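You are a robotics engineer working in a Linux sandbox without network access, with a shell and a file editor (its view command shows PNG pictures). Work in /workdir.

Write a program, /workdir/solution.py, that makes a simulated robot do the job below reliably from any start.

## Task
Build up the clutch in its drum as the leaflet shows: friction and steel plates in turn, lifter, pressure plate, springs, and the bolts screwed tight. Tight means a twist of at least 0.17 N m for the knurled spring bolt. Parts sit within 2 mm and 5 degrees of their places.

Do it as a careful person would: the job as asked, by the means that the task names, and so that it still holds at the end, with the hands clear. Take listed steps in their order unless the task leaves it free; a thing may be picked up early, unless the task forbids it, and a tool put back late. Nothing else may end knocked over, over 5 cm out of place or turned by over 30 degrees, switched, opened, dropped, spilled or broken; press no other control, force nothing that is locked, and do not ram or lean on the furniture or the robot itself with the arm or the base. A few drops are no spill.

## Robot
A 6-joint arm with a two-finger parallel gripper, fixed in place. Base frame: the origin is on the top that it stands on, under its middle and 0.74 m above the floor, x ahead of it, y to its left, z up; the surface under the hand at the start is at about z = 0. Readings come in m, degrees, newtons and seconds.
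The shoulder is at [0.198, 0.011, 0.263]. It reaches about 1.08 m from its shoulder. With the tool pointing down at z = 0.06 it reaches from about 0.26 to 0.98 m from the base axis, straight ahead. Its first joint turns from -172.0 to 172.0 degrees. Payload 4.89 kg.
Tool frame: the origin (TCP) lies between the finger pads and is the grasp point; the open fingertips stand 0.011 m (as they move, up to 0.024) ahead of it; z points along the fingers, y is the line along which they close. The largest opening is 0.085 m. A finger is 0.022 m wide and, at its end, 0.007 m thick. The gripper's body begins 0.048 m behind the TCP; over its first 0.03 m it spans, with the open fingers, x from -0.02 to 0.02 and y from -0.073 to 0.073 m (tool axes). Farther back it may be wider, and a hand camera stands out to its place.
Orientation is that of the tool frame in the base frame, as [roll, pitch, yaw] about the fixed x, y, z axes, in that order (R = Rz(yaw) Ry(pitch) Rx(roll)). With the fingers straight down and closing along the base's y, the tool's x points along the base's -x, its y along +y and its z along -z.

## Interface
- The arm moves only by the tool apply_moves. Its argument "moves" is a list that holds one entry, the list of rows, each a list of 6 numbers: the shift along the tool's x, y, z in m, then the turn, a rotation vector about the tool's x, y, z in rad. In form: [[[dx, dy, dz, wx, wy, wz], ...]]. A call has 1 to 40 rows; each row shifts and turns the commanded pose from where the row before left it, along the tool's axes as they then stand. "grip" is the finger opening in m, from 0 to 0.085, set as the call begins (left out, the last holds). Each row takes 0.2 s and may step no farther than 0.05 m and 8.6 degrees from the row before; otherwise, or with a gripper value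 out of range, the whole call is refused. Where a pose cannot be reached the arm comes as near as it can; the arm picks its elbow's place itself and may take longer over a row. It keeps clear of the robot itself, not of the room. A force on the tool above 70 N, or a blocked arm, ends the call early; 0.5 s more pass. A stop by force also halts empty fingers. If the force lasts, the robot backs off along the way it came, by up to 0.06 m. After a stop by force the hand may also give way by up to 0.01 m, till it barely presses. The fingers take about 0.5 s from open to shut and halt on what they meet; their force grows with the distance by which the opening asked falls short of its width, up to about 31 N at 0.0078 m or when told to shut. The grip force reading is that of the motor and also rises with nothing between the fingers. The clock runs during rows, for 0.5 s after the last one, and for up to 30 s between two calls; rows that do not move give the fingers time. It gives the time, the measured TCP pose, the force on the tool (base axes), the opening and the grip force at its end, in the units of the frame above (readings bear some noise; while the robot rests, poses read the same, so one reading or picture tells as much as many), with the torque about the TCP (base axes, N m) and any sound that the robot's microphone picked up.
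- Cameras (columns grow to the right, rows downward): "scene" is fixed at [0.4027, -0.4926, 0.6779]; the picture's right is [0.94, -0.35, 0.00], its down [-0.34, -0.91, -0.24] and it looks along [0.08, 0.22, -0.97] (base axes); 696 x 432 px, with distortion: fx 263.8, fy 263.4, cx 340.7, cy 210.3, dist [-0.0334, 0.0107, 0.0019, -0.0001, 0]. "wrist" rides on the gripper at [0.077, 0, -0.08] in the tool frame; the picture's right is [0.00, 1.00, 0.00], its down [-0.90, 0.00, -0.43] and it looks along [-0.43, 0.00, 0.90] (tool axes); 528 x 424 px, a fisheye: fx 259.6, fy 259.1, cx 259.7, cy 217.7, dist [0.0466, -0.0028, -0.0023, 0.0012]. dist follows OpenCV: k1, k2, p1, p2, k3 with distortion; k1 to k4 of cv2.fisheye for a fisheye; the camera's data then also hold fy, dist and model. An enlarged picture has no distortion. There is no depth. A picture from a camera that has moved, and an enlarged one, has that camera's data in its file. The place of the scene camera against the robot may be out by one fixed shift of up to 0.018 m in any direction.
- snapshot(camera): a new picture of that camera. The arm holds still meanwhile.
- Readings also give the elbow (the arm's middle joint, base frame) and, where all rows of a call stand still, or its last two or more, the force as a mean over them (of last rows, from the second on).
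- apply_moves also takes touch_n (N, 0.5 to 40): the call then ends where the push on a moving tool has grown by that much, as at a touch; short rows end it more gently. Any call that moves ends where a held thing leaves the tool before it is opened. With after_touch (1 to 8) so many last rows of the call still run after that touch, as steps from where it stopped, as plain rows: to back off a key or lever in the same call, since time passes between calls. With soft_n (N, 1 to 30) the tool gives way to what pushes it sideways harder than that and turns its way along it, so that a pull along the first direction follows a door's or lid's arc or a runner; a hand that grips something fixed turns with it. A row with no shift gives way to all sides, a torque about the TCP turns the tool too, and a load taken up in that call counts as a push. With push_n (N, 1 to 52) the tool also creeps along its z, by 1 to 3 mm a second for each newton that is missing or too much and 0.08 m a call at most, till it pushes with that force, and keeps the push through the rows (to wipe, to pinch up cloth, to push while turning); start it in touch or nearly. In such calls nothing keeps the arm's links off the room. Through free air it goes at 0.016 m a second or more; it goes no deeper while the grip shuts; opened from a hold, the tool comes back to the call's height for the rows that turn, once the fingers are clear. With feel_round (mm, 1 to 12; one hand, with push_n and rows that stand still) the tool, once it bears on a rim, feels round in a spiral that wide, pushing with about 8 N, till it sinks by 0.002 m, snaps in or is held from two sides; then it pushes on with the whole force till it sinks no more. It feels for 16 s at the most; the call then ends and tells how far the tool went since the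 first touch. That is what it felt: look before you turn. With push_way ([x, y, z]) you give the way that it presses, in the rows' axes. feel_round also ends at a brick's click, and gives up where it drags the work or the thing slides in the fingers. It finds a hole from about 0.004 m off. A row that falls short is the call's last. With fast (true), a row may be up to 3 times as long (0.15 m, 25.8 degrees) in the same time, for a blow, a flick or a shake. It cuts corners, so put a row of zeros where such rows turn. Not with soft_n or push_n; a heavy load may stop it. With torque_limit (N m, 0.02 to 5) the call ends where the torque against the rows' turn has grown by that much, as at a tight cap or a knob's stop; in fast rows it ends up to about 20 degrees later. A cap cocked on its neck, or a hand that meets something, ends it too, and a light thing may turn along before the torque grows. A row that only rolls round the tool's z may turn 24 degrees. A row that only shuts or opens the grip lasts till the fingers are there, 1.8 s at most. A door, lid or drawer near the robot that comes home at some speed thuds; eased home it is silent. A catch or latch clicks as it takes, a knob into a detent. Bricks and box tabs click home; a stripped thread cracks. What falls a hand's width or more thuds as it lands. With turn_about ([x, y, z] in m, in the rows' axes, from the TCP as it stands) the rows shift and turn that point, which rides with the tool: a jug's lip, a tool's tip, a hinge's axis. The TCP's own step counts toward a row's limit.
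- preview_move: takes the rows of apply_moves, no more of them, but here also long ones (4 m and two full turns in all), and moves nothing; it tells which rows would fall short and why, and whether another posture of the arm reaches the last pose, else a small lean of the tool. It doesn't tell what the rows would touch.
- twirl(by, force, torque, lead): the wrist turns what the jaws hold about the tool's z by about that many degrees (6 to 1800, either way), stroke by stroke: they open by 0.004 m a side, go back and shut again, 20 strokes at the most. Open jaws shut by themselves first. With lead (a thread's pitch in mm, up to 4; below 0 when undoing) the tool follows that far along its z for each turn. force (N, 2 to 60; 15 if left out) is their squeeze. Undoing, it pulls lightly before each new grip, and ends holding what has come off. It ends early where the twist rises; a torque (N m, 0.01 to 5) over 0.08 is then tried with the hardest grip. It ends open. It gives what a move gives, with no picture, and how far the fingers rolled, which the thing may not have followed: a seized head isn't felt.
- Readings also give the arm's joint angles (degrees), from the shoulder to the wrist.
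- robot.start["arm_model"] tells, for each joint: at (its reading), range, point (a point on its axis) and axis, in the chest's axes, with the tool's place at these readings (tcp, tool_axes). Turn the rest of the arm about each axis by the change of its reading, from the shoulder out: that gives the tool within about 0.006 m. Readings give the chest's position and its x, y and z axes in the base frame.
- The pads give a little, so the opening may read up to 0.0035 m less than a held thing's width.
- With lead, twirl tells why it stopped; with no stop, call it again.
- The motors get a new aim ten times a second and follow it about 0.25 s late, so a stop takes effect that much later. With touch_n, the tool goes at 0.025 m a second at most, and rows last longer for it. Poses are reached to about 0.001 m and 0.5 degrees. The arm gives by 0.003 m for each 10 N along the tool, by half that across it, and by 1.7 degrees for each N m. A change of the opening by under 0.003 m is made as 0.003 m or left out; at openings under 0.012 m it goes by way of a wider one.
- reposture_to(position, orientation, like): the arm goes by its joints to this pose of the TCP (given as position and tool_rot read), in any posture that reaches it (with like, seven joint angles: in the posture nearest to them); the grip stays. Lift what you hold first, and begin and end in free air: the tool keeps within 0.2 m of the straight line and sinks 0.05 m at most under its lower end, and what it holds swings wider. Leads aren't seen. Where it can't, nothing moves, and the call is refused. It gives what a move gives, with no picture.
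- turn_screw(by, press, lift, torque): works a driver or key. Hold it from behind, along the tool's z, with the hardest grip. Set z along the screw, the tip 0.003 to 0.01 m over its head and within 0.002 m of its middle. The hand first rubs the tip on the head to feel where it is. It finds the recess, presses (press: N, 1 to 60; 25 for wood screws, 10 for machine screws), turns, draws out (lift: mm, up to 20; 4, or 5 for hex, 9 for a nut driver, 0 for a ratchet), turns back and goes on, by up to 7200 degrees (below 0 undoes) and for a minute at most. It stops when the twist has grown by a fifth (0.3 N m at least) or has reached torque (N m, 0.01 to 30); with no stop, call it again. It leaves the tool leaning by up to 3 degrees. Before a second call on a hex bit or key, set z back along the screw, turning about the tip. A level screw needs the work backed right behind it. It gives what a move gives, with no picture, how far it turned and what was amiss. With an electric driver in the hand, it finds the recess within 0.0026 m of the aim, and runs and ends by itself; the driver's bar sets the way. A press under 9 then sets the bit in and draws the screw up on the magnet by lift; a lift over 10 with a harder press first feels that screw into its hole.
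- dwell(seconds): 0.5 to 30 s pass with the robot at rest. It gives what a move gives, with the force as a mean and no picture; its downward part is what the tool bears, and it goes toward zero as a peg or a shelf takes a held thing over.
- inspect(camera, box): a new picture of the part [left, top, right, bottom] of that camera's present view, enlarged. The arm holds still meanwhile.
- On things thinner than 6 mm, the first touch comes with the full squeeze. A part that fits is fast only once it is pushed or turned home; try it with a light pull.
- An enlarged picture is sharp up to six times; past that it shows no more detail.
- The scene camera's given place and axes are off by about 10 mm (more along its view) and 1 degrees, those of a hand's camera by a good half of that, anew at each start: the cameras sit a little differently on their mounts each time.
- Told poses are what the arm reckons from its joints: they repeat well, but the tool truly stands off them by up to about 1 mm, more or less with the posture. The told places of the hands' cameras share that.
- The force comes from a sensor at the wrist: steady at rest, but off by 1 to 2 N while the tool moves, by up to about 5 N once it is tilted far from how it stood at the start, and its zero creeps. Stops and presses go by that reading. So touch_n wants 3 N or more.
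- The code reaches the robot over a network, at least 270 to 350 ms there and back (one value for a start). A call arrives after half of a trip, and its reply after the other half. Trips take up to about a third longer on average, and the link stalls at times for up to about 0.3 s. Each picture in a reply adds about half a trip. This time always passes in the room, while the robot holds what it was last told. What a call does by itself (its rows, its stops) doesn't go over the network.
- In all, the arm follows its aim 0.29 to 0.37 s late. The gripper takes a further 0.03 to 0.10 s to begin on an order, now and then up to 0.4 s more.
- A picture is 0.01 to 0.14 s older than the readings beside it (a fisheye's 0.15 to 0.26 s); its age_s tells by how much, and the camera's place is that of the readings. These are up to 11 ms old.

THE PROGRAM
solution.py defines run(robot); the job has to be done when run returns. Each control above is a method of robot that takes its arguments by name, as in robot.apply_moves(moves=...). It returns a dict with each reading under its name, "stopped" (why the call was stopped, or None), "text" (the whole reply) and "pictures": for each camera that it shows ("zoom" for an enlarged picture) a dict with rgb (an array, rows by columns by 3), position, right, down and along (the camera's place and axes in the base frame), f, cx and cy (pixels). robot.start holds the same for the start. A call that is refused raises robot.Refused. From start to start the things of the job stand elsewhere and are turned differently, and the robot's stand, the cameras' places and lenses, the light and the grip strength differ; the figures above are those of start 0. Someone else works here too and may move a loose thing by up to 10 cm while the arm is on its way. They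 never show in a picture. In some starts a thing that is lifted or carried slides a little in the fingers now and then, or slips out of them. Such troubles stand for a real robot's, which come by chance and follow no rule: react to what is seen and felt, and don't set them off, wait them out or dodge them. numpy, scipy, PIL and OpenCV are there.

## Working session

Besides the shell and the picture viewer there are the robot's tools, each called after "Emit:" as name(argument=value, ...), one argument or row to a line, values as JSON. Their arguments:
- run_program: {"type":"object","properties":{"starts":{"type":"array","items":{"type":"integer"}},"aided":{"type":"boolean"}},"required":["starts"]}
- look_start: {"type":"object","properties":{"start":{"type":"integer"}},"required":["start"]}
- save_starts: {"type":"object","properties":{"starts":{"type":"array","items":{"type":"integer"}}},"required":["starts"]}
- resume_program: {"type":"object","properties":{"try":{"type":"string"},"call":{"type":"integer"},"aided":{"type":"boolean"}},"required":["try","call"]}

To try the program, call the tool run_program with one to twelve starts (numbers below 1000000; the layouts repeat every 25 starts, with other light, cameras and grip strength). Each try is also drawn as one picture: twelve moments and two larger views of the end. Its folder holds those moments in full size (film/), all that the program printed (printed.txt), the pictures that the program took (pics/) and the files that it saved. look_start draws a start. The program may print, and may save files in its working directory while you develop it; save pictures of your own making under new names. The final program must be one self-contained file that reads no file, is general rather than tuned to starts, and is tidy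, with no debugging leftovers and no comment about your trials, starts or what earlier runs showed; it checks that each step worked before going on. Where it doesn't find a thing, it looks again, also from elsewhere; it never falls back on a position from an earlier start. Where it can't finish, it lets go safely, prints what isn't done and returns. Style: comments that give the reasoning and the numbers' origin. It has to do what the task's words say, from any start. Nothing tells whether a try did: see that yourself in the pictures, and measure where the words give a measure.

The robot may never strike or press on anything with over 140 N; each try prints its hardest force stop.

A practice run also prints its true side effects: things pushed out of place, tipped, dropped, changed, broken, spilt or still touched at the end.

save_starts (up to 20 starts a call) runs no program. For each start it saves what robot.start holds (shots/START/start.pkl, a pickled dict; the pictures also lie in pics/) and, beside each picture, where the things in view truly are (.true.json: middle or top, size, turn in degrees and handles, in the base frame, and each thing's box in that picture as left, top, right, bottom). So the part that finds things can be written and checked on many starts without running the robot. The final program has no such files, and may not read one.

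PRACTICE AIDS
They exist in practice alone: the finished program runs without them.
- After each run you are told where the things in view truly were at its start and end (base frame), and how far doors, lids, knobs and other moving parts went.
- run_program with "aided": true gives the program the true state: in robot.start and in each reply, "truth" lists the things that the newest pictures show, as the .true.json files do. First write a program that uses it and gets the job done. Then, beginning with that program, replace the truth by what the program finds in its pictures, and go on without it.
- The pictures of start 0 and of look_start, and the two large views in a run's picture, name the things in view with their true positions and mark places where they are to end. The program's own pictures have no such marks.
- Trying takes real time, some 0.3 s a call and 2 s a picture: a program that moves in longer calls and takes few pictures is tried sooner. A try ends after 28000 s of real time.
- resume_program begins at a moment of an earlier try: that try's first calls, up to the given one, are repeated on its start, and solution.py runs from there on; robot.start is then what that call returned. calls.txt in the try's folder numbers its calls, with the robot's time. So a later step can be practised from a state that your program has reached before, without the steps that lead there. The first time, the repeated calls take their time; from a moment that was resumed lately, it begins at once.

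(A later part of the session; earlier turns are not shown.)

```bash
cd /workdir && ls && wc -l src/*.py dev/log.py && cat src/80_job.py
```

```text
build.sh
dev
grid.py
mont.py
pics
runs
shots
solution.py
src
start0
tab.py
   122 src/00_head.py
   250 src/10_body.py
   163 src/20_arm.py
   249 src/30_view.py
   213 src/40_fit.py
   194 src/50_things.py
   182 src/60_plan.py
   265 src/70_bench.py
   380 src/80_job.py
    79 dev/log.py
  2097 total


# ------------------------------------------------------------------------------------- the job

# pose: where a part belongs. At the height mouth it meets the rim of what it goes into, if it misses;
# from the height drop down it is guided well enough to be let go.
Seat = namedtuple("Seat", "kind pose mouth drop")
# A bolt's head stands this high once the thread is run down; the thread is M6, of 1 mm pitch.
BOLT_HOME = 82.1 * MM
# 0.17 N m is asked for, and the wrist's reading scatters by 0.04 N m.
TIGHT, SURELY_TIGHT = 0.22, 0.28
# Offsets at which a part that has missed its way in is tried again.
PECKS = [np.eye(4)] + [shift(*spoke[:3, 3]) @ turn(z=(index % 3 - 1) * 4 * DEG)
                       for index, spoke in enumerate(spokes(6, 1.6) + spokes(9, 3.2))]


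def leaflet_steps(drum):
    """The seats in the leaflet's order, with their heights over the bench in mm."""
    middle = np.eye(4)
    steps = ([(FRICTION, middle, 42, 73.5, 65.7), (STEEL, middle, 45, 73, 64), (FRICTION, middle, 47.5, 73.5, 65.7),
              (STEEL, middle, 50, 73, 64), (FRICTION, middle, 53, 73.5, 65.7), (LIFTER, middle, 53.5, 64.2, 59),
              (PRESSURE, middle, 61, 80.4, 63)]
             + [(SPRING, post, 61.5, 78.4, 71) for post in POSTS] + [(BOLT, post, 88.5, 103.5, 88.5) for post in POSTS])
    return [Seat(kind, drum @ at @ shift(z=height * MM), drum[2, 3] + mouth * MM, drum[2, 3] + drop * MM)
            for kind, at, height, mouth, drop in steps]


def at_height(pose, height):
    return shift(z=height - pose[2, 3]) @ pose


class Job:
    """held is the part in the fingers, grip the grip on it as last seen, and way_out the pose in
    free air to go back to while the fingers are down among things."""

    def __init__(self, robot):
        self.robot = robot
        self.arm = Arm(robot)
        self.camera = Camera(self.arm)
        self.bench = Bench(self.arm, self.camera)
        self.held = self.grip = self.way_out = None
        self.seats, self.strays, self.tightened = [], [], []

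    def work(self):
        self.bench.survey()
        self.seats = leaflet_steps(self.bench.drum)
        for seat in self.seats:
            self.persist(self.fit_part, seat)
        # All three bolts are started before any is tightened.
        for bolt in self.bench.fitted[-BOLT.count:]:
            self.persist(self.tighten, bolt)

    def persist(self, step, what):
        """Repeats a step till it reports that it is done, clearing up after each mishap."""
        for _ in range(12):
            try:
                self.recover()
                if step(what):
                    return
            except (Trouble, self.robot.Refused) as trouble:
                print(f"{what.kind.name}: {trouble}")
                if isinstance(trouble, Slipped) and self.held:
                    self.lose(self.held)
        raise Trouble(f"gave up on a {what.kind.name}")

    def lose(self, part):
        """Notes that a part has to be looked for again, beginning where it last was."""
        if part is self.held:
            part.pose, self.held = self.in_hand(), None
        for parts in (self.bench.loose, self.bench.fitted):
            parts[:] = [other for other in parts if other is not part]
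        self.strays.append(part)

    def recover(self):
        """Gets back to an empty hand in free air, with every part accounted for."""
        self.back_out()
        if self.held:
            self.set_down()
        while self.strays:
            part = self.strays.pop()
            over_drum = beside(part.pose, self.bench.drum) < 0.065
            self.bench.find_again(part.kind, np.r_[part.centre[:2], min(part.centre[2], 0.075 if over_drum else 0.016)])

    # ---- choosing what to do

    def site(self, part, pose, grips, **role):
        return Site(self.arm, part.kind, pose, grips, self.bench.solids(part), **role)

    def seat_site(self, part):
        seat = next(seat for seat in self.seats[len(self.bench.fitted):] if seat.kind is part.kind)
        return self.site(part, at_height(seat.pose, seat.drop), part.kind.grips, seat=True)

    def plan(self, part):
        return plan_move(self.site(part, part.pose, part.kind.grips, taking=True), self.seat_site(part))

    def fit_part(self, seat):
        """Fits the handiest part for this seat, or does what makes that possible; tells whether it sits."""
        bench, kind = self.bench, seat.kind
        parts = [part for part in bench.loose if part.kind is kind]
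        if not parts:
            bench.search(kind)
            return False
        free = [part for part in parts if not bench.blocker(part)]
        plans = [(move, part) for part in free for move in [self.plan(part)] if move]
        move, part = min(plans, key=lambda plan: plan[0].cost, default=(None, None))
        if move is None:
            # A part that lies badly is laid somewhere better; else whatever is in its way is.
            neighbours = [other for other in bench.loose for part in parts
                          if other is bench.blocker(part) or other.kind.small and 0 < beside(other.pose, part.pose) < kind.size + 0.04]
            if not any(self.lay_aside(part) for part in free + neighbours):
                raise Trouble("no way to take hold of it")
            return False
        if self.lay_aside(part, move.cost - 0.7):
            return False
        self.take(part, move)
        self.put(at_height(seat.pose, seat.drop), seat)
        part.pose = seat.pose
        bench.fitted.append(part)
        if not bench.sits(part):
            self.lose(part)
            raise Trouble("it does not sit in its place")
        return True

    def lay_aside(self, part, limit=np.inf):
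        """Lays the part where it can be taken well, if both moves together cost less than the limit."""
        kind = part.kind
        if limit < 2:
            return False
        here, seat = self.site(part, part.pose, kind.all_grips, taking=True), self.seat_site(part)
        for poses in itertools.islice(self.bench.parking(part), 4):
            options = []
            for pose in poses:
                onward = plan_move(self.site(part, pose, kind.grips, taking=True), seat)
                move = onward and plan_move(here, self.site(part, pose, kind.all_grips))
                if move:
                    options.append((move.cost + onward.cost, move, pose))
            cost, move, pose = min(options, key=lambda option: option[0], default=(np.inf, None, None))
            if cost < limit:
                self.take(part, move)
                self.put(pose)
                return True
        return False

    # ---- taking and putting

    def in_hand(self):
        return self.arm.pose @ inverse(self.grip.pose)

    def go_to(self, reach, gap=None):
        """Travels to the start of the straight way in."""
        load = None if self.held is None else place_spheres(inverse(self.grip.pose)[None], self.held.kind.spheres)[0]
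        if not self.arm.travel(shift(*reach.way * RUN_IN) @ reach.tool, reach.side, self.bench.solids(), gap, load):
            raise Trouble("no free way for the arm")

    def go_in(self, reach):
        """Feels its way in, and returns how far short it ended."""
        arm, near = self.arm, 8 * MM
        self.way_out = arm.aim
        arm.settle(shift(*reach.way * RUN_IN) @ reach.tool, 0.7 * MM)
        if not arm.feel(-reach.way * (RUN_IN - near), step=2.5 * MM):
            arm.settle(shift(*reach.way * near) @ reach.tool)
            arm.feel(-reach.way * near)
        return (arm.pose - reach.tool)[:3, 3] @ reach.way

    def back_out(self):
        if self.way_out is not None:
            # 15 N is far more than any part weighs, so that much means a snag.
            if self.arm.feel((self.way_out - self.arm.aim)[:3, 3], 15, 4 * MM):
                if self.held:
                    self.let_go()
                raise Trouble("the hand snagged on its way out")
            self.way_out = None

    def let_go(self):
        self.lose(self.held)
        self.arm.rest(4, self.grip.release)

    def take(self, part, move):
        arm, grip = self.arm, move.grip
        self.go_to(move.pick, grip.entry)
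        if not self.bench.confirm(part):
            self.lose(part)
            raise Trouble("it is not where it was seen")
        if self.go_in(move.pick) > 2.5 * MM:
            self.lose(part)
            raise Trouble("the fingers met something on the way to it")
        self.bench.loose.remove(part)
        # The closing fingers centre the part between them; along them it stays where it lay.
        miss = carry(inverse(move.pick.tool), arm.pose[:3, 3])
        self.held, self.grip = part, grip._replace(pose=grip.pose @ shift(miss[0], 0, miss[2]))
        for gap in grip.squeeze:
            arm.rest(4, gap)
        if not -4 * MM < arm.gap - grip.width < (4 if grip.entry < grip.width else 2.5) * MM:
            self.let_go()
            raise Trouble("the fingers did not get hold of it")
        self.back_out()
        self.check_hold()

    def check_hold(self):
        """Looks at the part in the fingers. It is taken to sit as it was gripped, unless it fits the
        picture clearly better slid or turned."""
        kind = self.held.kind
        view = self.camera.shoot(self.in_hand()[:3, 3], kind.size + 0.015)
        hold = inverse(self.grip.pose)
        view.pose, view.hand, view.target = self.camera.mount, hand_blocks(np.eye(4), self.arm.gap), hold[:3, 3]
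        firm = fit(kind.shape, hold, [view], 1.5 * MM, (0.3, 0.3, 0.3, 1, 1, 1))
        starts = ([shift(z=out * MM) @ hold for out in (0, 5)]
                  + [hold @ turn(z=spin * DEG) for spin in (-14, -7, 7, 14) if kind is PRESSURE])
        give = (4, 0.3, 4, 1, 12, 1) if kind.small else (4, 0.5, 4, 5, 10, 10)
        poses = [firm] + [fit(kind.shape, start, [view], 4 * MM, give) for start in starts]
        shares = [support(kind.shape, pose, [view]) - 0.08 * (pose is not firm) for pose in poses]
        say('    hold', np.round(shares, 2), [(((p - hold)[:3, 3] / MM).round(1).tolist(), (rotvec(p @ inverse(hold)) / DEG).round().tolist()) for p in (firm, poses[1 + np.argmax(shares[1:])])], truth_err(kind, self.arm.pose @ hold), truth_err(kind, self.arm.pose @ poses[np.argmax(shares)]), P(self.arm.pose @ poses[np.argmax(shares)])); LOG[-1].update(hold=hold, kind=kind.name)
        if max(shares) < 0.33:
            self.back_down()
            raise Trouble("it is not seen in the fingers")
        self.grip = self.grip._replace(pose=inverse(poses[np.argmax(shares)]))

    def back_down(self):
        """Lowers whatever may be in the fingers till it touches or nearly does, and lets go."""
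        arm = self.arm
        self.way_out = arm.aim
        drops = np.arange(0, 0.4, 2 * MM)
        poses = np.array([shift(z=-drop) @ arm.pose for drop in drops])
        room = arm.room(poses, arm.kin.joints(poses, arm.side), self.grip.release, self.bench.solids())
        arm.feel(-UP * drops[max((room < 3 * MM).argmax() - 1, 0)], step=3 * MM)
        self.let_go()

    def reach_for(self, pose, seat=False):
        """How to bring the part to the pose, as it now sits in the fingers; None if that is not possible."""
        for more in np.arange(4) * MM:
            site = self.site(self.held, shift(z=more) @ pose, [self.grip._replace(berth=min(self.grip.berth, 0))], seat=seat)
            site.refine([0])
            reach = site.reach(0)
            if reach:
                return reach
        return None

    def put(self, pose, seat=None):
        """Brings the held part to the pose and lets go."""
        for arrived in (False, True):
            if arrived:
                self.check_hold()
            reach = self.reach_for(pose, bool(seat))
            if reach is None:
                raise Trouble("it has shifted too far in the fingers")
            self.go_to(reach)
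        if seat:
            self.insert(reach, seat)
            self.held = None
            self.arm.rest(4, self.grip.release)
        else:
            self.go_in(reach)
            self.let_go()
        self.back_out()

    def set_down(self):
        self.held.pose = self.in_hand()
        for poses in itertools.islice(self.bench.parking(self.held), 3):
            options = [(reach.cost, pose) for pose in poses for reach in [self.reach_for(pose)] if reach]
            if options:
                return self.put(min(options, key=lambda option: option[0])[1])
        return self.back_down()

    def insert(self, reach, seat):
        """Lowers the part into its seat, as deep as the fingers have room. Where it lands on a rim
        instead, it is lifted a little and tried again close by."""
        arm = self.arm
        self.way_out = arm.aim
        upright = reach.tool @ inverse(self.grip.pose)
        heights = np.arange(upright[2, 3], seat.pose[2, 3] - 2.5 * MM, -0.5 * MM)
        tools = np.array([at_height(upright, height) @ self.grip.pose for height in heights])
        room = arm.room(tools, arm.kin.joints(tools, arm.side), self.grip.release, self.bench.solids())
        lowest = heights[np.cumprod(room[1:] > 1.5 * MM).sum()]
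        above = seat.mouth + 5 * MM
        arm.line(at_height(upright, above) @ self.grip.pose, 5 * MM)
        for peck in PECKS:
            arm.settle(at_height(upright, above) @ peck @ self.grip.pose)
            # A part that rubs on its way in stops the move too; it goes on under a firmer push.
            for force in (4, 7, 7, 7):
                before = self.in_hand()[2, 3]
                met = arm.feel((lowest - before) * UP, force)
                if not met or self.in_hand()[2, 3] < seat.drop + 1.5 * MM:
                    return
                if self.in_hand()[2, 3] > before - 0.7 * MM:
                    break
            above = self.in_hand()[2, 3] + 4 * MM
            if arm.feel(4 * MM * UP, 5) and seat.kind is BOLT:
                return  # It resists a pull, so its thread has caught.
        raise Trouble("it does not go in")

    # ---- the bolts

    def tighten(self, bolt):
        """Runs a bolt down by its knurled head, from straight above, and tightens it."""
        arm = self.arm

        def tool():
            # The fingertips reach 3 mm below the head's middle, which keeps them above the boss.
            return bolt.pose @ FINGERS_DOWN @ shift(z=3 * MM - fingertip(24 * MM))

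        grip = pinch(FINGERS_DOWN, 24, 3, 0)
        site = self.site(bolt, bolt.pose, [grip], seat=True)
        site.refine([0])
        reach = site.reach(0)
        if reach is None:
            raise Trouble("the hand does not get at its head")
        self.go_to(reach, grip.entry)
        if self.go_in(reach) > 3 * MM:
            raise Trouble("the fingers met something on the way to its head")
        for _ in range(5):
            arm.note(self.robot.twirl(by=720, force=15, torque=0.17, lead=1))
            bolt.pose = at_height(bolt.pose, max(bolt.pose[2, 3] - arm.reply["fingers rolled"] / 360 * MM, BOLT_HOME))
            stopped = arm.reply["stopped"]
            arm.rest(3, grip.entry)
            arm.glide(straight(arm.aim, arm.aim, 1))
            back = arm.kin.joints(reach.tool, reach.side)[0, 5] - arm.q[5]
            arm.glide([arm.aim @ turn(z=angle) for angle in np.linspace(0, back, 2 + int(abs(back) / (20 * DEG)))[1:]])
            arm.settle(at_height(reach.tool, tool()[2, 3]))
            if stopped and self.twist() > TIGHT:
                break
        else:
            raise Trouble("it does not get tight")
        self.back_out()
        bolt.pose = at_height(bolt.pose, BOLT_HOME)
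        if not self.bench.sits(bolt):
            raise Trouble("its head is not down")
        self.tightened.append(bolt)
        return True

    def twist(self):
        """Turns the bolt on in small steps with the hardest grip, and returns the twist that it bore."""
        arm = self.arm

        def torque():
            arm.rest()
            return arm.reply["ft_torque"][2]

        gap = arm.opening
        spare = arm.kin.limits[5, 1] - arm.q[5] - 180 * DEG
        if spare < 0:
            arm.glide([arm.aim @ turn(z=angle) for angle in np.linspace(0, spare, 11)[1:]])
        idle = np.mean([torque() for _ in range(3)])
        arm.rest(5, 0)
        for _ in range(12):
            arm.follow([arm.aim @ turn(z=15 * DEG)] * 2)
            borne = arm.reply["ft_torque"][2] - idle
            say('      tw', round(borne, 2), arm.force)
            if borne > TIGHT:
                borne = (borne + torque() + torque() - 2 * idle) / 3
            if borne > SURELY_TIGHT:
                break
        arm.rest(4, gap)
        return borne

    # ---- the end

    def stand_clear(self):
        """Ends with an empty hand, well above the bench."""
        for step in (self.back_out, self.back_out, lambda: self.held and self.set_down(),
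                     lambda: self.held and self.back_down(), self.back_out):
            with suppress(Trouble, self.robot.Refused):
                step()
        with suppress(Trouble, self.robot.Refused):
            if self.seats:
                self.camera.go_see(self.bench.drum[:3, 3], 0.34, self.bench.solids())

    def undone(self):
        todo = [f"fit a {seat.kind.name}" for seat in self.seats[len(self.bench.fitted):]]
        todo += ["tighten a bolt"] * (BOLT.count - len(self.tightened))
        return ", ".join(todo) if self.seats else "all of the clutch"


def run(robot):
    job = Job(robot)
    try:
        job.work()
        print("The clutch is built up and its three bolts are tight.")
    except (Trouble, robot.Refused) as trouble:
        print(f"Stopped: {trouble}. Not done: {job.undone()}.")
    job.stand_clear()
```

```bash
cd /workdir && cat dev/log.py && head -c 9000 runs/028_start3/log.txt
```

```text
# ---- practice-only logging
import pickle, time, traceback
np.set_printoptions(suppress=True, linewidth=200, legacy='1.25')
LOG, TR, LAST = [], [], {}
LF = open('log.txt', 'w')
def say(*a):
    print(round(LAST.get('t', 0)), f"c{LAST.get('n', 0)} p{len(LOG) - 1}", *a, file=LF, flush=True)
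def P(T):
    return None if T is None else f"({T[0,3]/MM:.1f} {T[1,3]/MM:.1f} {T[2,3]/MM:.1f} y{yaw_of(T)/DEG:.0f} t{tilt_of(T)/DEG:.0f})"
def show(v):
    if isinstance(v, np.ndarray): return P(v) if v.shape == (4, 4) else str((v / MM).round(1)) if v.shape == (3,) else f'arr{v.shape}'
    if isinstance(v, Part): return v.kind.name + P(v.pose) + truth_err(v.kind, v.pose)
    if isinstance(v, Kind): return v.name
    if isinstance(v, Move): return f"Move({v.cost:.1f} w{v.grip.width/MM:.0f} g{v.grip.cost:.1f} {show(v.pick)} {show(v.place)})"
    if isinstance(v, Reach): return f"<{v.cost:.1f} lean{180-tilt_of(v.tool)/DEG:.0f} cam{v.tool[2,0]:+.1f} s{v.side} way{v.way[2]:.1f}>"
    if isinstance(v, (list, tuple)): return '[' + ','.join(map(show, v[:4])) + ']' if len(v) < 6 else f'[{len(v)}]'
    if isinstance(v, (float, np.floating)): return f'{v:.4g}'
    if isinstance(v, (bool, np.bool_, int, str, type(None))): return str(v)
    return type(v).__name__
def truth_err(kind, pose):
    key = {'spring': 'clutch spring'}.get(kind.name, kind.name)
    c = carry(pose, [0, 0, {'bolt': -0.0105, 'lifter': 0.001}.get(kind.name, 0)])
    T = [t for t in TR if key in t['name']]
    if not T: return ''
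    t = min(T, key=lambda t: np.linalg.norm(t['centre'] - c))
    return f"{{err {((c - t['centre']) / MM).round(1)} y{t['yaw']:.0f} t{t['tilt']}}}"
def trace(cls, *names, before=False):
    for name in names:
        if not hasattr(cls, name): continue
        def make(f, name):
            def g(self, *a, **k):
                if before: say('>', name, *map(show, a))
                try: r = f(self, *a, **k)
                except Exception as e:
                    say('!', name, type(e).__name__, str(e)[:150]); raise
                if not before or r is not None: say(' ', name, *([] if before else map(show, a)), '->', show(r))
                return r
            return g
        setattr(cls, name, make(getattr(cls, name), name))
class Spy:
    def __init__(self, robot): self.r = robot; self.start = robot.start; self.Refused = robot.Refused
    def __getattr__(self, name):
        def call(**k):
            r = getattr(self.r, name)(**k); LAST['n'] = LAST.get('n', 0) + 1
            if 't' in r: LAST['t'] = r['t']
            if name == 'inspect':
                TR[:] = r.get('truth') or []
                p = dict(r['pictures']['zoom']); p['rgb'] = cv2.imencode('.png', np.asarray(p['rgb'], np.uint8))[1]
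                a = LAST['arm']; LOG.append(dict(pic=p, tool=a.pose.copy(), gap=a.gap, truth=list(TR), q=a.q, n=LAST['n']))
            elif name != 'apply_moves' or r['stopped'] or 'touch_n' in k or len(k['moves'][0]) < 6 and 'grip' in k or 'out of reach' in r['text']:
                say('   .', name, {a: b for a, b in k.items() if a in ('grip', 'by')} or '', (np.array(r['position']) / MM).round(1), 'F', r['contact_force'], 'Tz', r['ft_torque'][2], 'gap', round(r['finger_gap'] / MM, 1), (r['stopped'] or '')[:50], [x for x in r if 'out of reach' in x] or '')
            return r
        return call
_shoot, _arm_init, _bench_init = Camera.shoot, Arm.__init__, Bench.__init__
def shoot(self, target, radius):
    v = _shoot(self, target, radius); b = LAST['bench']
    LOG[-1].update(target=np.array(target), radius=radius, fix=self.fix, by=[f.name for f in traceback.extract_stack() if f.name not in ('g',)][-4:-1], parts=[(p.kind.name, p.pose, p in b.fitted) for p in b.loose + b.fitted])
    return v
def arm_init(self, robot): _arm_init(self, robot); LAST['arm'] = self
def bench_init(self, *a): _bench_init(self, *a); LAST['bench'] = self
Camera.shoot, Arm.__init__, Bench.__init__ = shoot, arm_init, bench_init
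trace(Bench, 'examine', 'confirm', 'sits', 'parking')
trace(Bench, 'find_drum', 'gather', 'find_again', 'search', before=True)
if 'Job' in globals():
    trace(Job, 'fit_part', 'lay_aside', 'take', 'put', 'tighten', 'recover', 'stand_clear', 'coax', before=True)
    trace(Job, 'check_hold', 'plan', 'twist')
    _run = run
else:
    def _run(robot):
        arm = Arm(robot); Bench(arm, Camera(arm)).survey()
def run(robot):
    t0 = time.process_time()
    try: _run(Spy(robot))
    except BaseException: traceback.print_exc(); traceback.print_exc(file=LF)
    b = LAST['bench']
    print('calls', LAST['n'], 'pics', len(LOG), 't', LAST['t'], 'cpu', round(time.process_time() - t0), 'missing', [k.name for k in KINDS if b.missing(k)], 'fixtures', len(b.fixtures))
    pickle.dump(dict(L=LOG, drum=b.drum, leaflet=b.leaflet, fixtures={LOW_FIXTURES.index(f): p for f, p in b.fixtures.items()}, fix=b.camera.fix, parts=[(p.kind.name, p.pose, p in b.fitted) for p in b.loose + b.fitted]), open('L.pkl', 'wb'))
0 c0 p-1 > find_drum
110 c39 p19    . reposture_to  [ 87.8 643.4 182.7] F [-1.5, 2.1, 2.8] Tz -0.13 gap 85.2  
125 c45 p22 > gather [10]
151 c49 p24   examine [friction plate] [314.5 666.5  14.9] -> friction plate(315.1 665.5 15.5 y11 t0){err [-0.9 -0.5 -0.5] y-79 t0}
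159 c53 p26   examine [friction plate] [154.3 697.5  14.9] -> friction plate(150.4 697.1 15.5 y35 t0){err [-0.6 -0.9 -0.5] y-101 t0}
170 c57 p28   examine [friction plate] [431.  253.1  14.9] -> friction plate(428.0 249.5 15.8 y-1 t0){err [-1.  -0.5 -0.2] y-46 t0}
181 c59 p28    . reposture_to  [216.8 491.1 183.3] F [0.2, 1.6, 3.5] Tz 0.1 gap 85.2  
190 c63 p30   examine [steel plate] [181.5 863.9  14.9] -> steel plate(183.0 864.3 14.8 y0 t0){err [ 0.  -0.7 -0.2] y-90 t0}
199 c67 p32   examine [steel plate] [347.2 832.5  14.9] -> steel plate(347.9 832.3 14.8 y22 t0){err [-0.1 -0.7 -0.2] y-68 t0}
213 c71 p34   examine [pressure plate] [405.   22.   14.9] -> pressure plate(406.2 23.8 16.8 y46 t0){err [-0.8 -0.2  0.8] y75 t0}
229 c75 p36   examine [spring,bolt] [461.  480.1  14.9] -> spring(469.8 480.0 8.0 y-79 t90){err [-0.2 -1.  -0. ] y10 t90}
242 c79 p38   examine [spring,bolt] [ 91.1 470.7  14.9] -> spring(92.4 469.4 8.0 y77 t90){err [ 0.4  0.4 -0. ] y-14 t90}
255 c83 p40   examine [spring,bolt] [181.9 373.4  14.9] -> spring(181.3 377.8 8.3 y-174 t90){err [-0.7 -0.2  0.3] y-84 t90}
266 c87 p42   examine [bolt] [ 85.8 363.7  14.9] -> bolt(82.5 368.1 11.9 y40 t90){err [-0.5  0.3 -0.1] y-140 t90}
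278 c91 p44   examine [bolt] [261.6 304.3  14.9] -> bolt(263.3 305.2 20.0 y-26 t90){err [-0.2 -0.2 -0. ] y154 t90}
290 c95 p46   examine [bolt] [107.1 179.6  14.9] -> bolt(107.1 182.9 12.2 y-144 t90){err [-0.4  0.   0.2] y35 t90}
328 c99 p48   examine [lifter] [228.2 357.7  14.9] -> lifter(229.1 356.8 12.7 y-17 t0){err [-0.9 -0.2 -0.3] y-168 t0}
328 c99 p48 > recover
328 c99 p48 > fit_part [friction plate,(309.5 449.6 41.6 y0 t0),0.07307,0.06527]
328 c99 p48   plan friction plate(315.1 665.5 15.5 y11 t0){err [-0.9 -0.5 -0.5] y-79 t0} -> Move(0.0 w82 g0.0 <0.0 lean0 cam-0.0 s1 way1.0> <0.0 lean0 cam-0.0 s1 way1.0>)
328 c99 p48   plan friction plate(150.4 697.1 15.5 y35 t0){err [-0.6 -0.9 -0.5] y-101 t0} -> Move(0.0 w82 g0.0 <0.0 lean0 cam-0.0 s1 way1.0> <0.0 lean0 cam-0.0 s1 way1.0>)
328 c99 p48   plan friction plate(428.0 249.5 15.8 y-1 t0){err [-1.  -0.5 -0.2] y-46 t0} -> Move(0.0 w82 g0.0 <0.0 lean0 cam-0.0 s1 way1.0> <0.0 lean0 cam-0.0 s1 way1.0>)
328 c99 p48 > lay_aside friction plate(315.1 665.5 15.5 y11 t0){err [-0.9 -0.5 -0.5] y-79 t0} -0.7
328 c99 p48   lay_aside -> False
328 c99 p48 > take friction plate(315.1 665.5 15.5 y11 t0){err [-0.9 -0.5 -0.5] y-79 t0} Move(0.0 w82 g0.0 <0.0 lean0 cam-0.0 s1 way1.0> <0.0 lean0 cam-0.0 s1 way1.0>)
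336 c101 p49     confirm 0.87 0.2 0.1
336 c101 p49   confirm friction plate(315.1 665.5 15.5 y11 t0){err [-0.9 -0.5 -0.5] y-79 t0} -> True
341 c102 p49    . apply_moves  [314.8 665.4  33.3] F [0.0, -0.6, -0.7] Tz 0.0 gap 65.3  
351 c108 p49    . apply_moves  [314.8 665.6  25.1] F [-0.8, 0.2, -0.4] Tz 0.0 gap 65.3  
353 c109 p49    . apply_moves {'grip': 0.07} [314.8 665.6  25. ] F [-0.7, 0.1, -0.5] Tz -0.01 gap 70.1  
355 c110 p49    . apply_moves {'grip': 0.076} [314.8 665.6  25.2] F [-0.8, 0.0, 0.3] Tz 0.01 gap 76.1  
357 c111 p49    . apply_moves {'grip': 0.085} [314.8 665.6  25.1] F [-1.1, 0.0, -0.7] Tz -0.01 gap 84.5  
360 c112 p49    . apply_moves  [314.7 665.3  70.3] F [0.3, 0.1, -0.5] Tz -0.01 gap 84.5  
360 c113 p50     hold [0.8  0.72 0.72] [([0.6, 0.6, 0.5], [0.0, 0.0, 0.0]), ([0.6, 0.7, 0.5], [0.0, 0.0, -0.0])] {err [ 0.  -0.8 -0.3] y-79 t0} {err [ 0.4 -1.6 -0.7] y-79 t0} (315.4 664.4 60.3 y147 t0)
360 c113 p50   check_hold -> None
360 c113 p50 > put (309.5 449.6 65.3 y0 t0) [friction plate,(309.5 449.6 41.6 y0 t0),0.07307,0.06527]
366 c115 p51     hold [0.73 0.65 0.65] [([0.0, 0.0, -0.0], [-0.0, -0.0, 0.0]), ([0.0, 0.0, -0.0], [-0.0, -0.0, 0.0])] {err [-0.2 -0.1 -0.7] y-180 t0} {err [-0.2 -0.1 -0.7] y-180 t0} (308.8 448.9 110.3 y45 t0)
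366 c115 p51   check_hold -> None
377 c119 p51    . apply_moves  [310.4 450.6  74.1] F [-0.3, -0.4, -0.2] Tz 0.01 gap 84.5  
379 c120 p51    . apply_moves {'grip': 0.0745} [310.3 450.5  74. ] F [-0.2, -0.4, -0.2] Tz 0.0 gap 74.4  
382 c121 p51    . apply_moves  [309.8 449.8 120.6] F [-0.3, -0.6, -0.6] Tz -0.02 gap 74.4  
389 c125 p53     sits 0.79 (1.0 0.4 -0.4 y-0 t0)
389 c125 p53   sits friction plate(309.5 449.6 41.6 y0 t0){err [-1.5 -0.4 -0.4] y180 t0} -> True
389 c125 p53   fit_part -> True
389 c125 p53 > recover
389 c125 p53 > fit_part [steel plate,(309.5 449.6 44.6 y0 t0),0.07257,0.06357]
389 c125 p53   plan steel plate(183.0 864.3 14.8 y0 t0){err [ 0.  -0.7 -0.2] y-90 t0} -> Move(0.0 w77 g0.0 <0.0 lean0 cam-0.0 s1 way1.0> <0.0 lean0 cam-0.0 s1 way1.0>)
389 c125 p53   plan steel plate(347.9 832.3 14.8 y22 t0){err [-0.1 -0.7 -0.2] y-68 t0} -> Move(0.0 w77 g0.0 <0.0 lean0 cam-0.0 s1 way1.0> <0.0 lean0 cam-0.0 s1 way1.0>)
389 c125 p53 > lay_aside steel plate(183.0 864.3 14.8 y0 t0){err [ 0.  -0.7 -0.2] y-90 t0} -0.6589
389 c125 p53   lay_aside -> False
389 c125 p53 > take steel plate(183.0 864.3 14.8 y0 t0){err [ 0.  -0.7 -0.2] y-90 t0} Move(0.0 w77 g0.0 <0.0 lean0 cam-0.0 s1 way1.0> <0.0 lean0 cam-0.0 s1 way1.0>)
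394 c127 p54     confirm 0.87 0.7 0.1
394 c127 p54   confirm steel plate(183.0 864.3 14.8 y0 t0){err [ 0.  -0.7 -0.2] y-90 t0} -> True
404 c131 p54    . apply_moves  [182.8 863.9  34. ] F [-0.2, -0.7, -0.3] Tz 0.01 gap 60.5  
413 c137 p54    . apply_moves  [183.5 864.5  26.6] F [-0.4, -0.7, -0.1] Tz 0.0 gap 60.5  
416 c138 p54    . apply_moves {'grip': 0.07} [183.5 864.6  26.7] F [-0.9, -0.5, -0.3] Tz 0.0 gap 70.3  
418 c139 p54    . apply_moves {'grip': 0.076} [183.5 864.6  26.6] F [-0.4, -0.6, -0.3] Tz 0.0 gap 76.3  
420 c140 p54    . apply_moves {'grip': 0.085} [183.5 864.6  26.6] F [-0.9, -0.5, 0.1] Tz 0.0 gap 85.2  
422 c141 p54    . apply_moves {'grip': 0.07} [183.5 864.6  26.7] F [-0.5, 0.1, -0.7] Tz -0.01 gap 70.3  
422 c141 p54 ! take Trouble the fingers did not get hold of it
422 c141 p54 ! fit_part Trouble the fingers did not get hold of it
422 c141 p54 > recover
425 c142 p54    . apply_moves  [183.2 864.3  70.9] F [0.1, -0.4, 0.1] Tz -0.01 gap 70.3  
425 c142 p54 > find_again steel plate [183.  864.6  14.8]
432 c146 p56   examine [steel plate] [183.  864.6  14.8] -> steel plate(183.0 865.3 14.8 y0 t0){err [ 0.  -0.7 -0.2] y-90 t0}
432 c146 p56 > fit_part [steel plate,(309.5 449.6 44.6 y0 t0),0.07257,0.06357]
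432 c146 p56   plan steel plate(347.9 832.3 14.8 y22 t0){err [-0.1 -0.7 -0.2] y-68 t0} -> Move(0.0 w77 g0.0 <0.0 lean0 cam-0.0 s1 way1.0> <0.0 lean0 cam-0.0 s1 way1.0>)
432 c146 p56   plan steel plate(183.0 865.3 14.8 y0 t0){err [ 0.  -0.7 -0.2] y-90 t0} -> Move(0.0 w77 g0.0 <0.0 lean0 cam-0.0 s1 way1.0> <0.0 lean0 cam-0.0 s1 way1.0>)
432 c146 p56 > lay_aside steel plate(183.0 865.3 14.8 y0 t0){err [ 0.  -0.7 -0.2] y-90 t0} -0.6688
432 c146 p56   lay_aside -> False
432 c146 p56 > take steel plate(183.0 865.3 14.8 y0 t0){err [ 0.  -0.7 -0.2] y-90 t0} Move(0.0 w77 g0.0 <0.0 lean0 cam-0.0 s1 way1.0> <0.0 lean0 cam-0.0 s1 way1.0>)
436 c148 p57     confirm 0.88 0.7 0.2
436 c148 p57   confirm steel plate(183.0 865.3 14.8 y0 t0){err [ 0.  -0.7 -0.2] y-90 t0} -> True
441 c149 p57    . apply_moves  [183.1 865.9  34.3] F [-0.6, 0.0, -0.1] Tz 0.0 gap 60.5  
451 c155 p57    . apply_moves  [183.2 865.6  26.5] F [-0.6, -0.3, 0.0] Tz 0.01 gap 60.5  
453 c156 p57    . apply_moves {'grip': 0.07} [183.2 865.6  26.6] F [-0.6, 0.2, 0.1] Tz 0.0 gap 70.3  
455 c157 p57    . apply_moves {'grip': 0.076} [183.2 865.6  26.5] F [-0.4, 0.2, 0.2] Tz 0.01 gap 76.3  
457 c158 p57    . apply_moves {'grip': 0.085} [183.2 865.4  26.4] F [-0.9, 0.4, -0.6] Tz 0.0 gap 85.2  
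459 c159 p57    . apply_moves {'grip': 0.07} [183.2 865.5  26.3] F [-1.0, -0.4, -0.7] Tz 0.0 gap 70.3  
459 c159 p57 ! take Trouble the fingers did not get hold of it
459 c159 p57 ! fit_part Trouble the fingers did not get hold of it
459 c159 p57 > recover
463 c160 p57    . apply_moves  [183.3 865.3  70.7] F [-0.8, 0.3, -0.5] Tz -0.01 gap 70.3  
463 c160 p57 > find_again steel plate [183.1 865.3  14.7]
469 c164 p59   examine [steel plate] [183.1 865.3  14.7] -> steel plate(183.0 868.7 14.8 y1 t0){err [ 0.  -0.3 -0.2] y-90 t0}
469 c164 p59 > fit_part [steel plate,(309.5 449.6 44.6 y0 t0),0.07257,0.06357]
469 c164 p59   plan steel plate(347.9 832.3 14.8 y22 t0){err [-0.1 -0.7 -0.2] y-68 t0} -> Move(0.0 w77 g0.0 <0.0 lean0 cam-0.0 s1 way1.0> <0.0 lean0 cam-0.0 s1 way1.0>)
469 c164 p59   plan steel plate(183.0 868.7 14.8 y1 t0){err [ 0.  -0.3 -0.2] y-90 t0} -> Move(0.1 w77 g0.0 <0.1 lean0 cam-0.0 s1 way1.0> <0.0 lean0 cam-0.0 s1 way1.0>)
469 c164 p59 > lay_aside steel plate(347.9 832.3 14.8 y22 t0){err [-0.1 -0.7 -0.2] y-68 t0} -0.6574
469 c164 p59   lay_aside -> False
469 c164 p59 > take steel plate(347.9 832.3 14.8 y22 t0){err [-0.1 -0.7 -0.2] y-68 t0} Move(0.0 w77 g0.0 <0.0 lean0 cam-0.0 s1 way1.0> <0.0 lean0 cam-0.0 s1 way1.0>
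```

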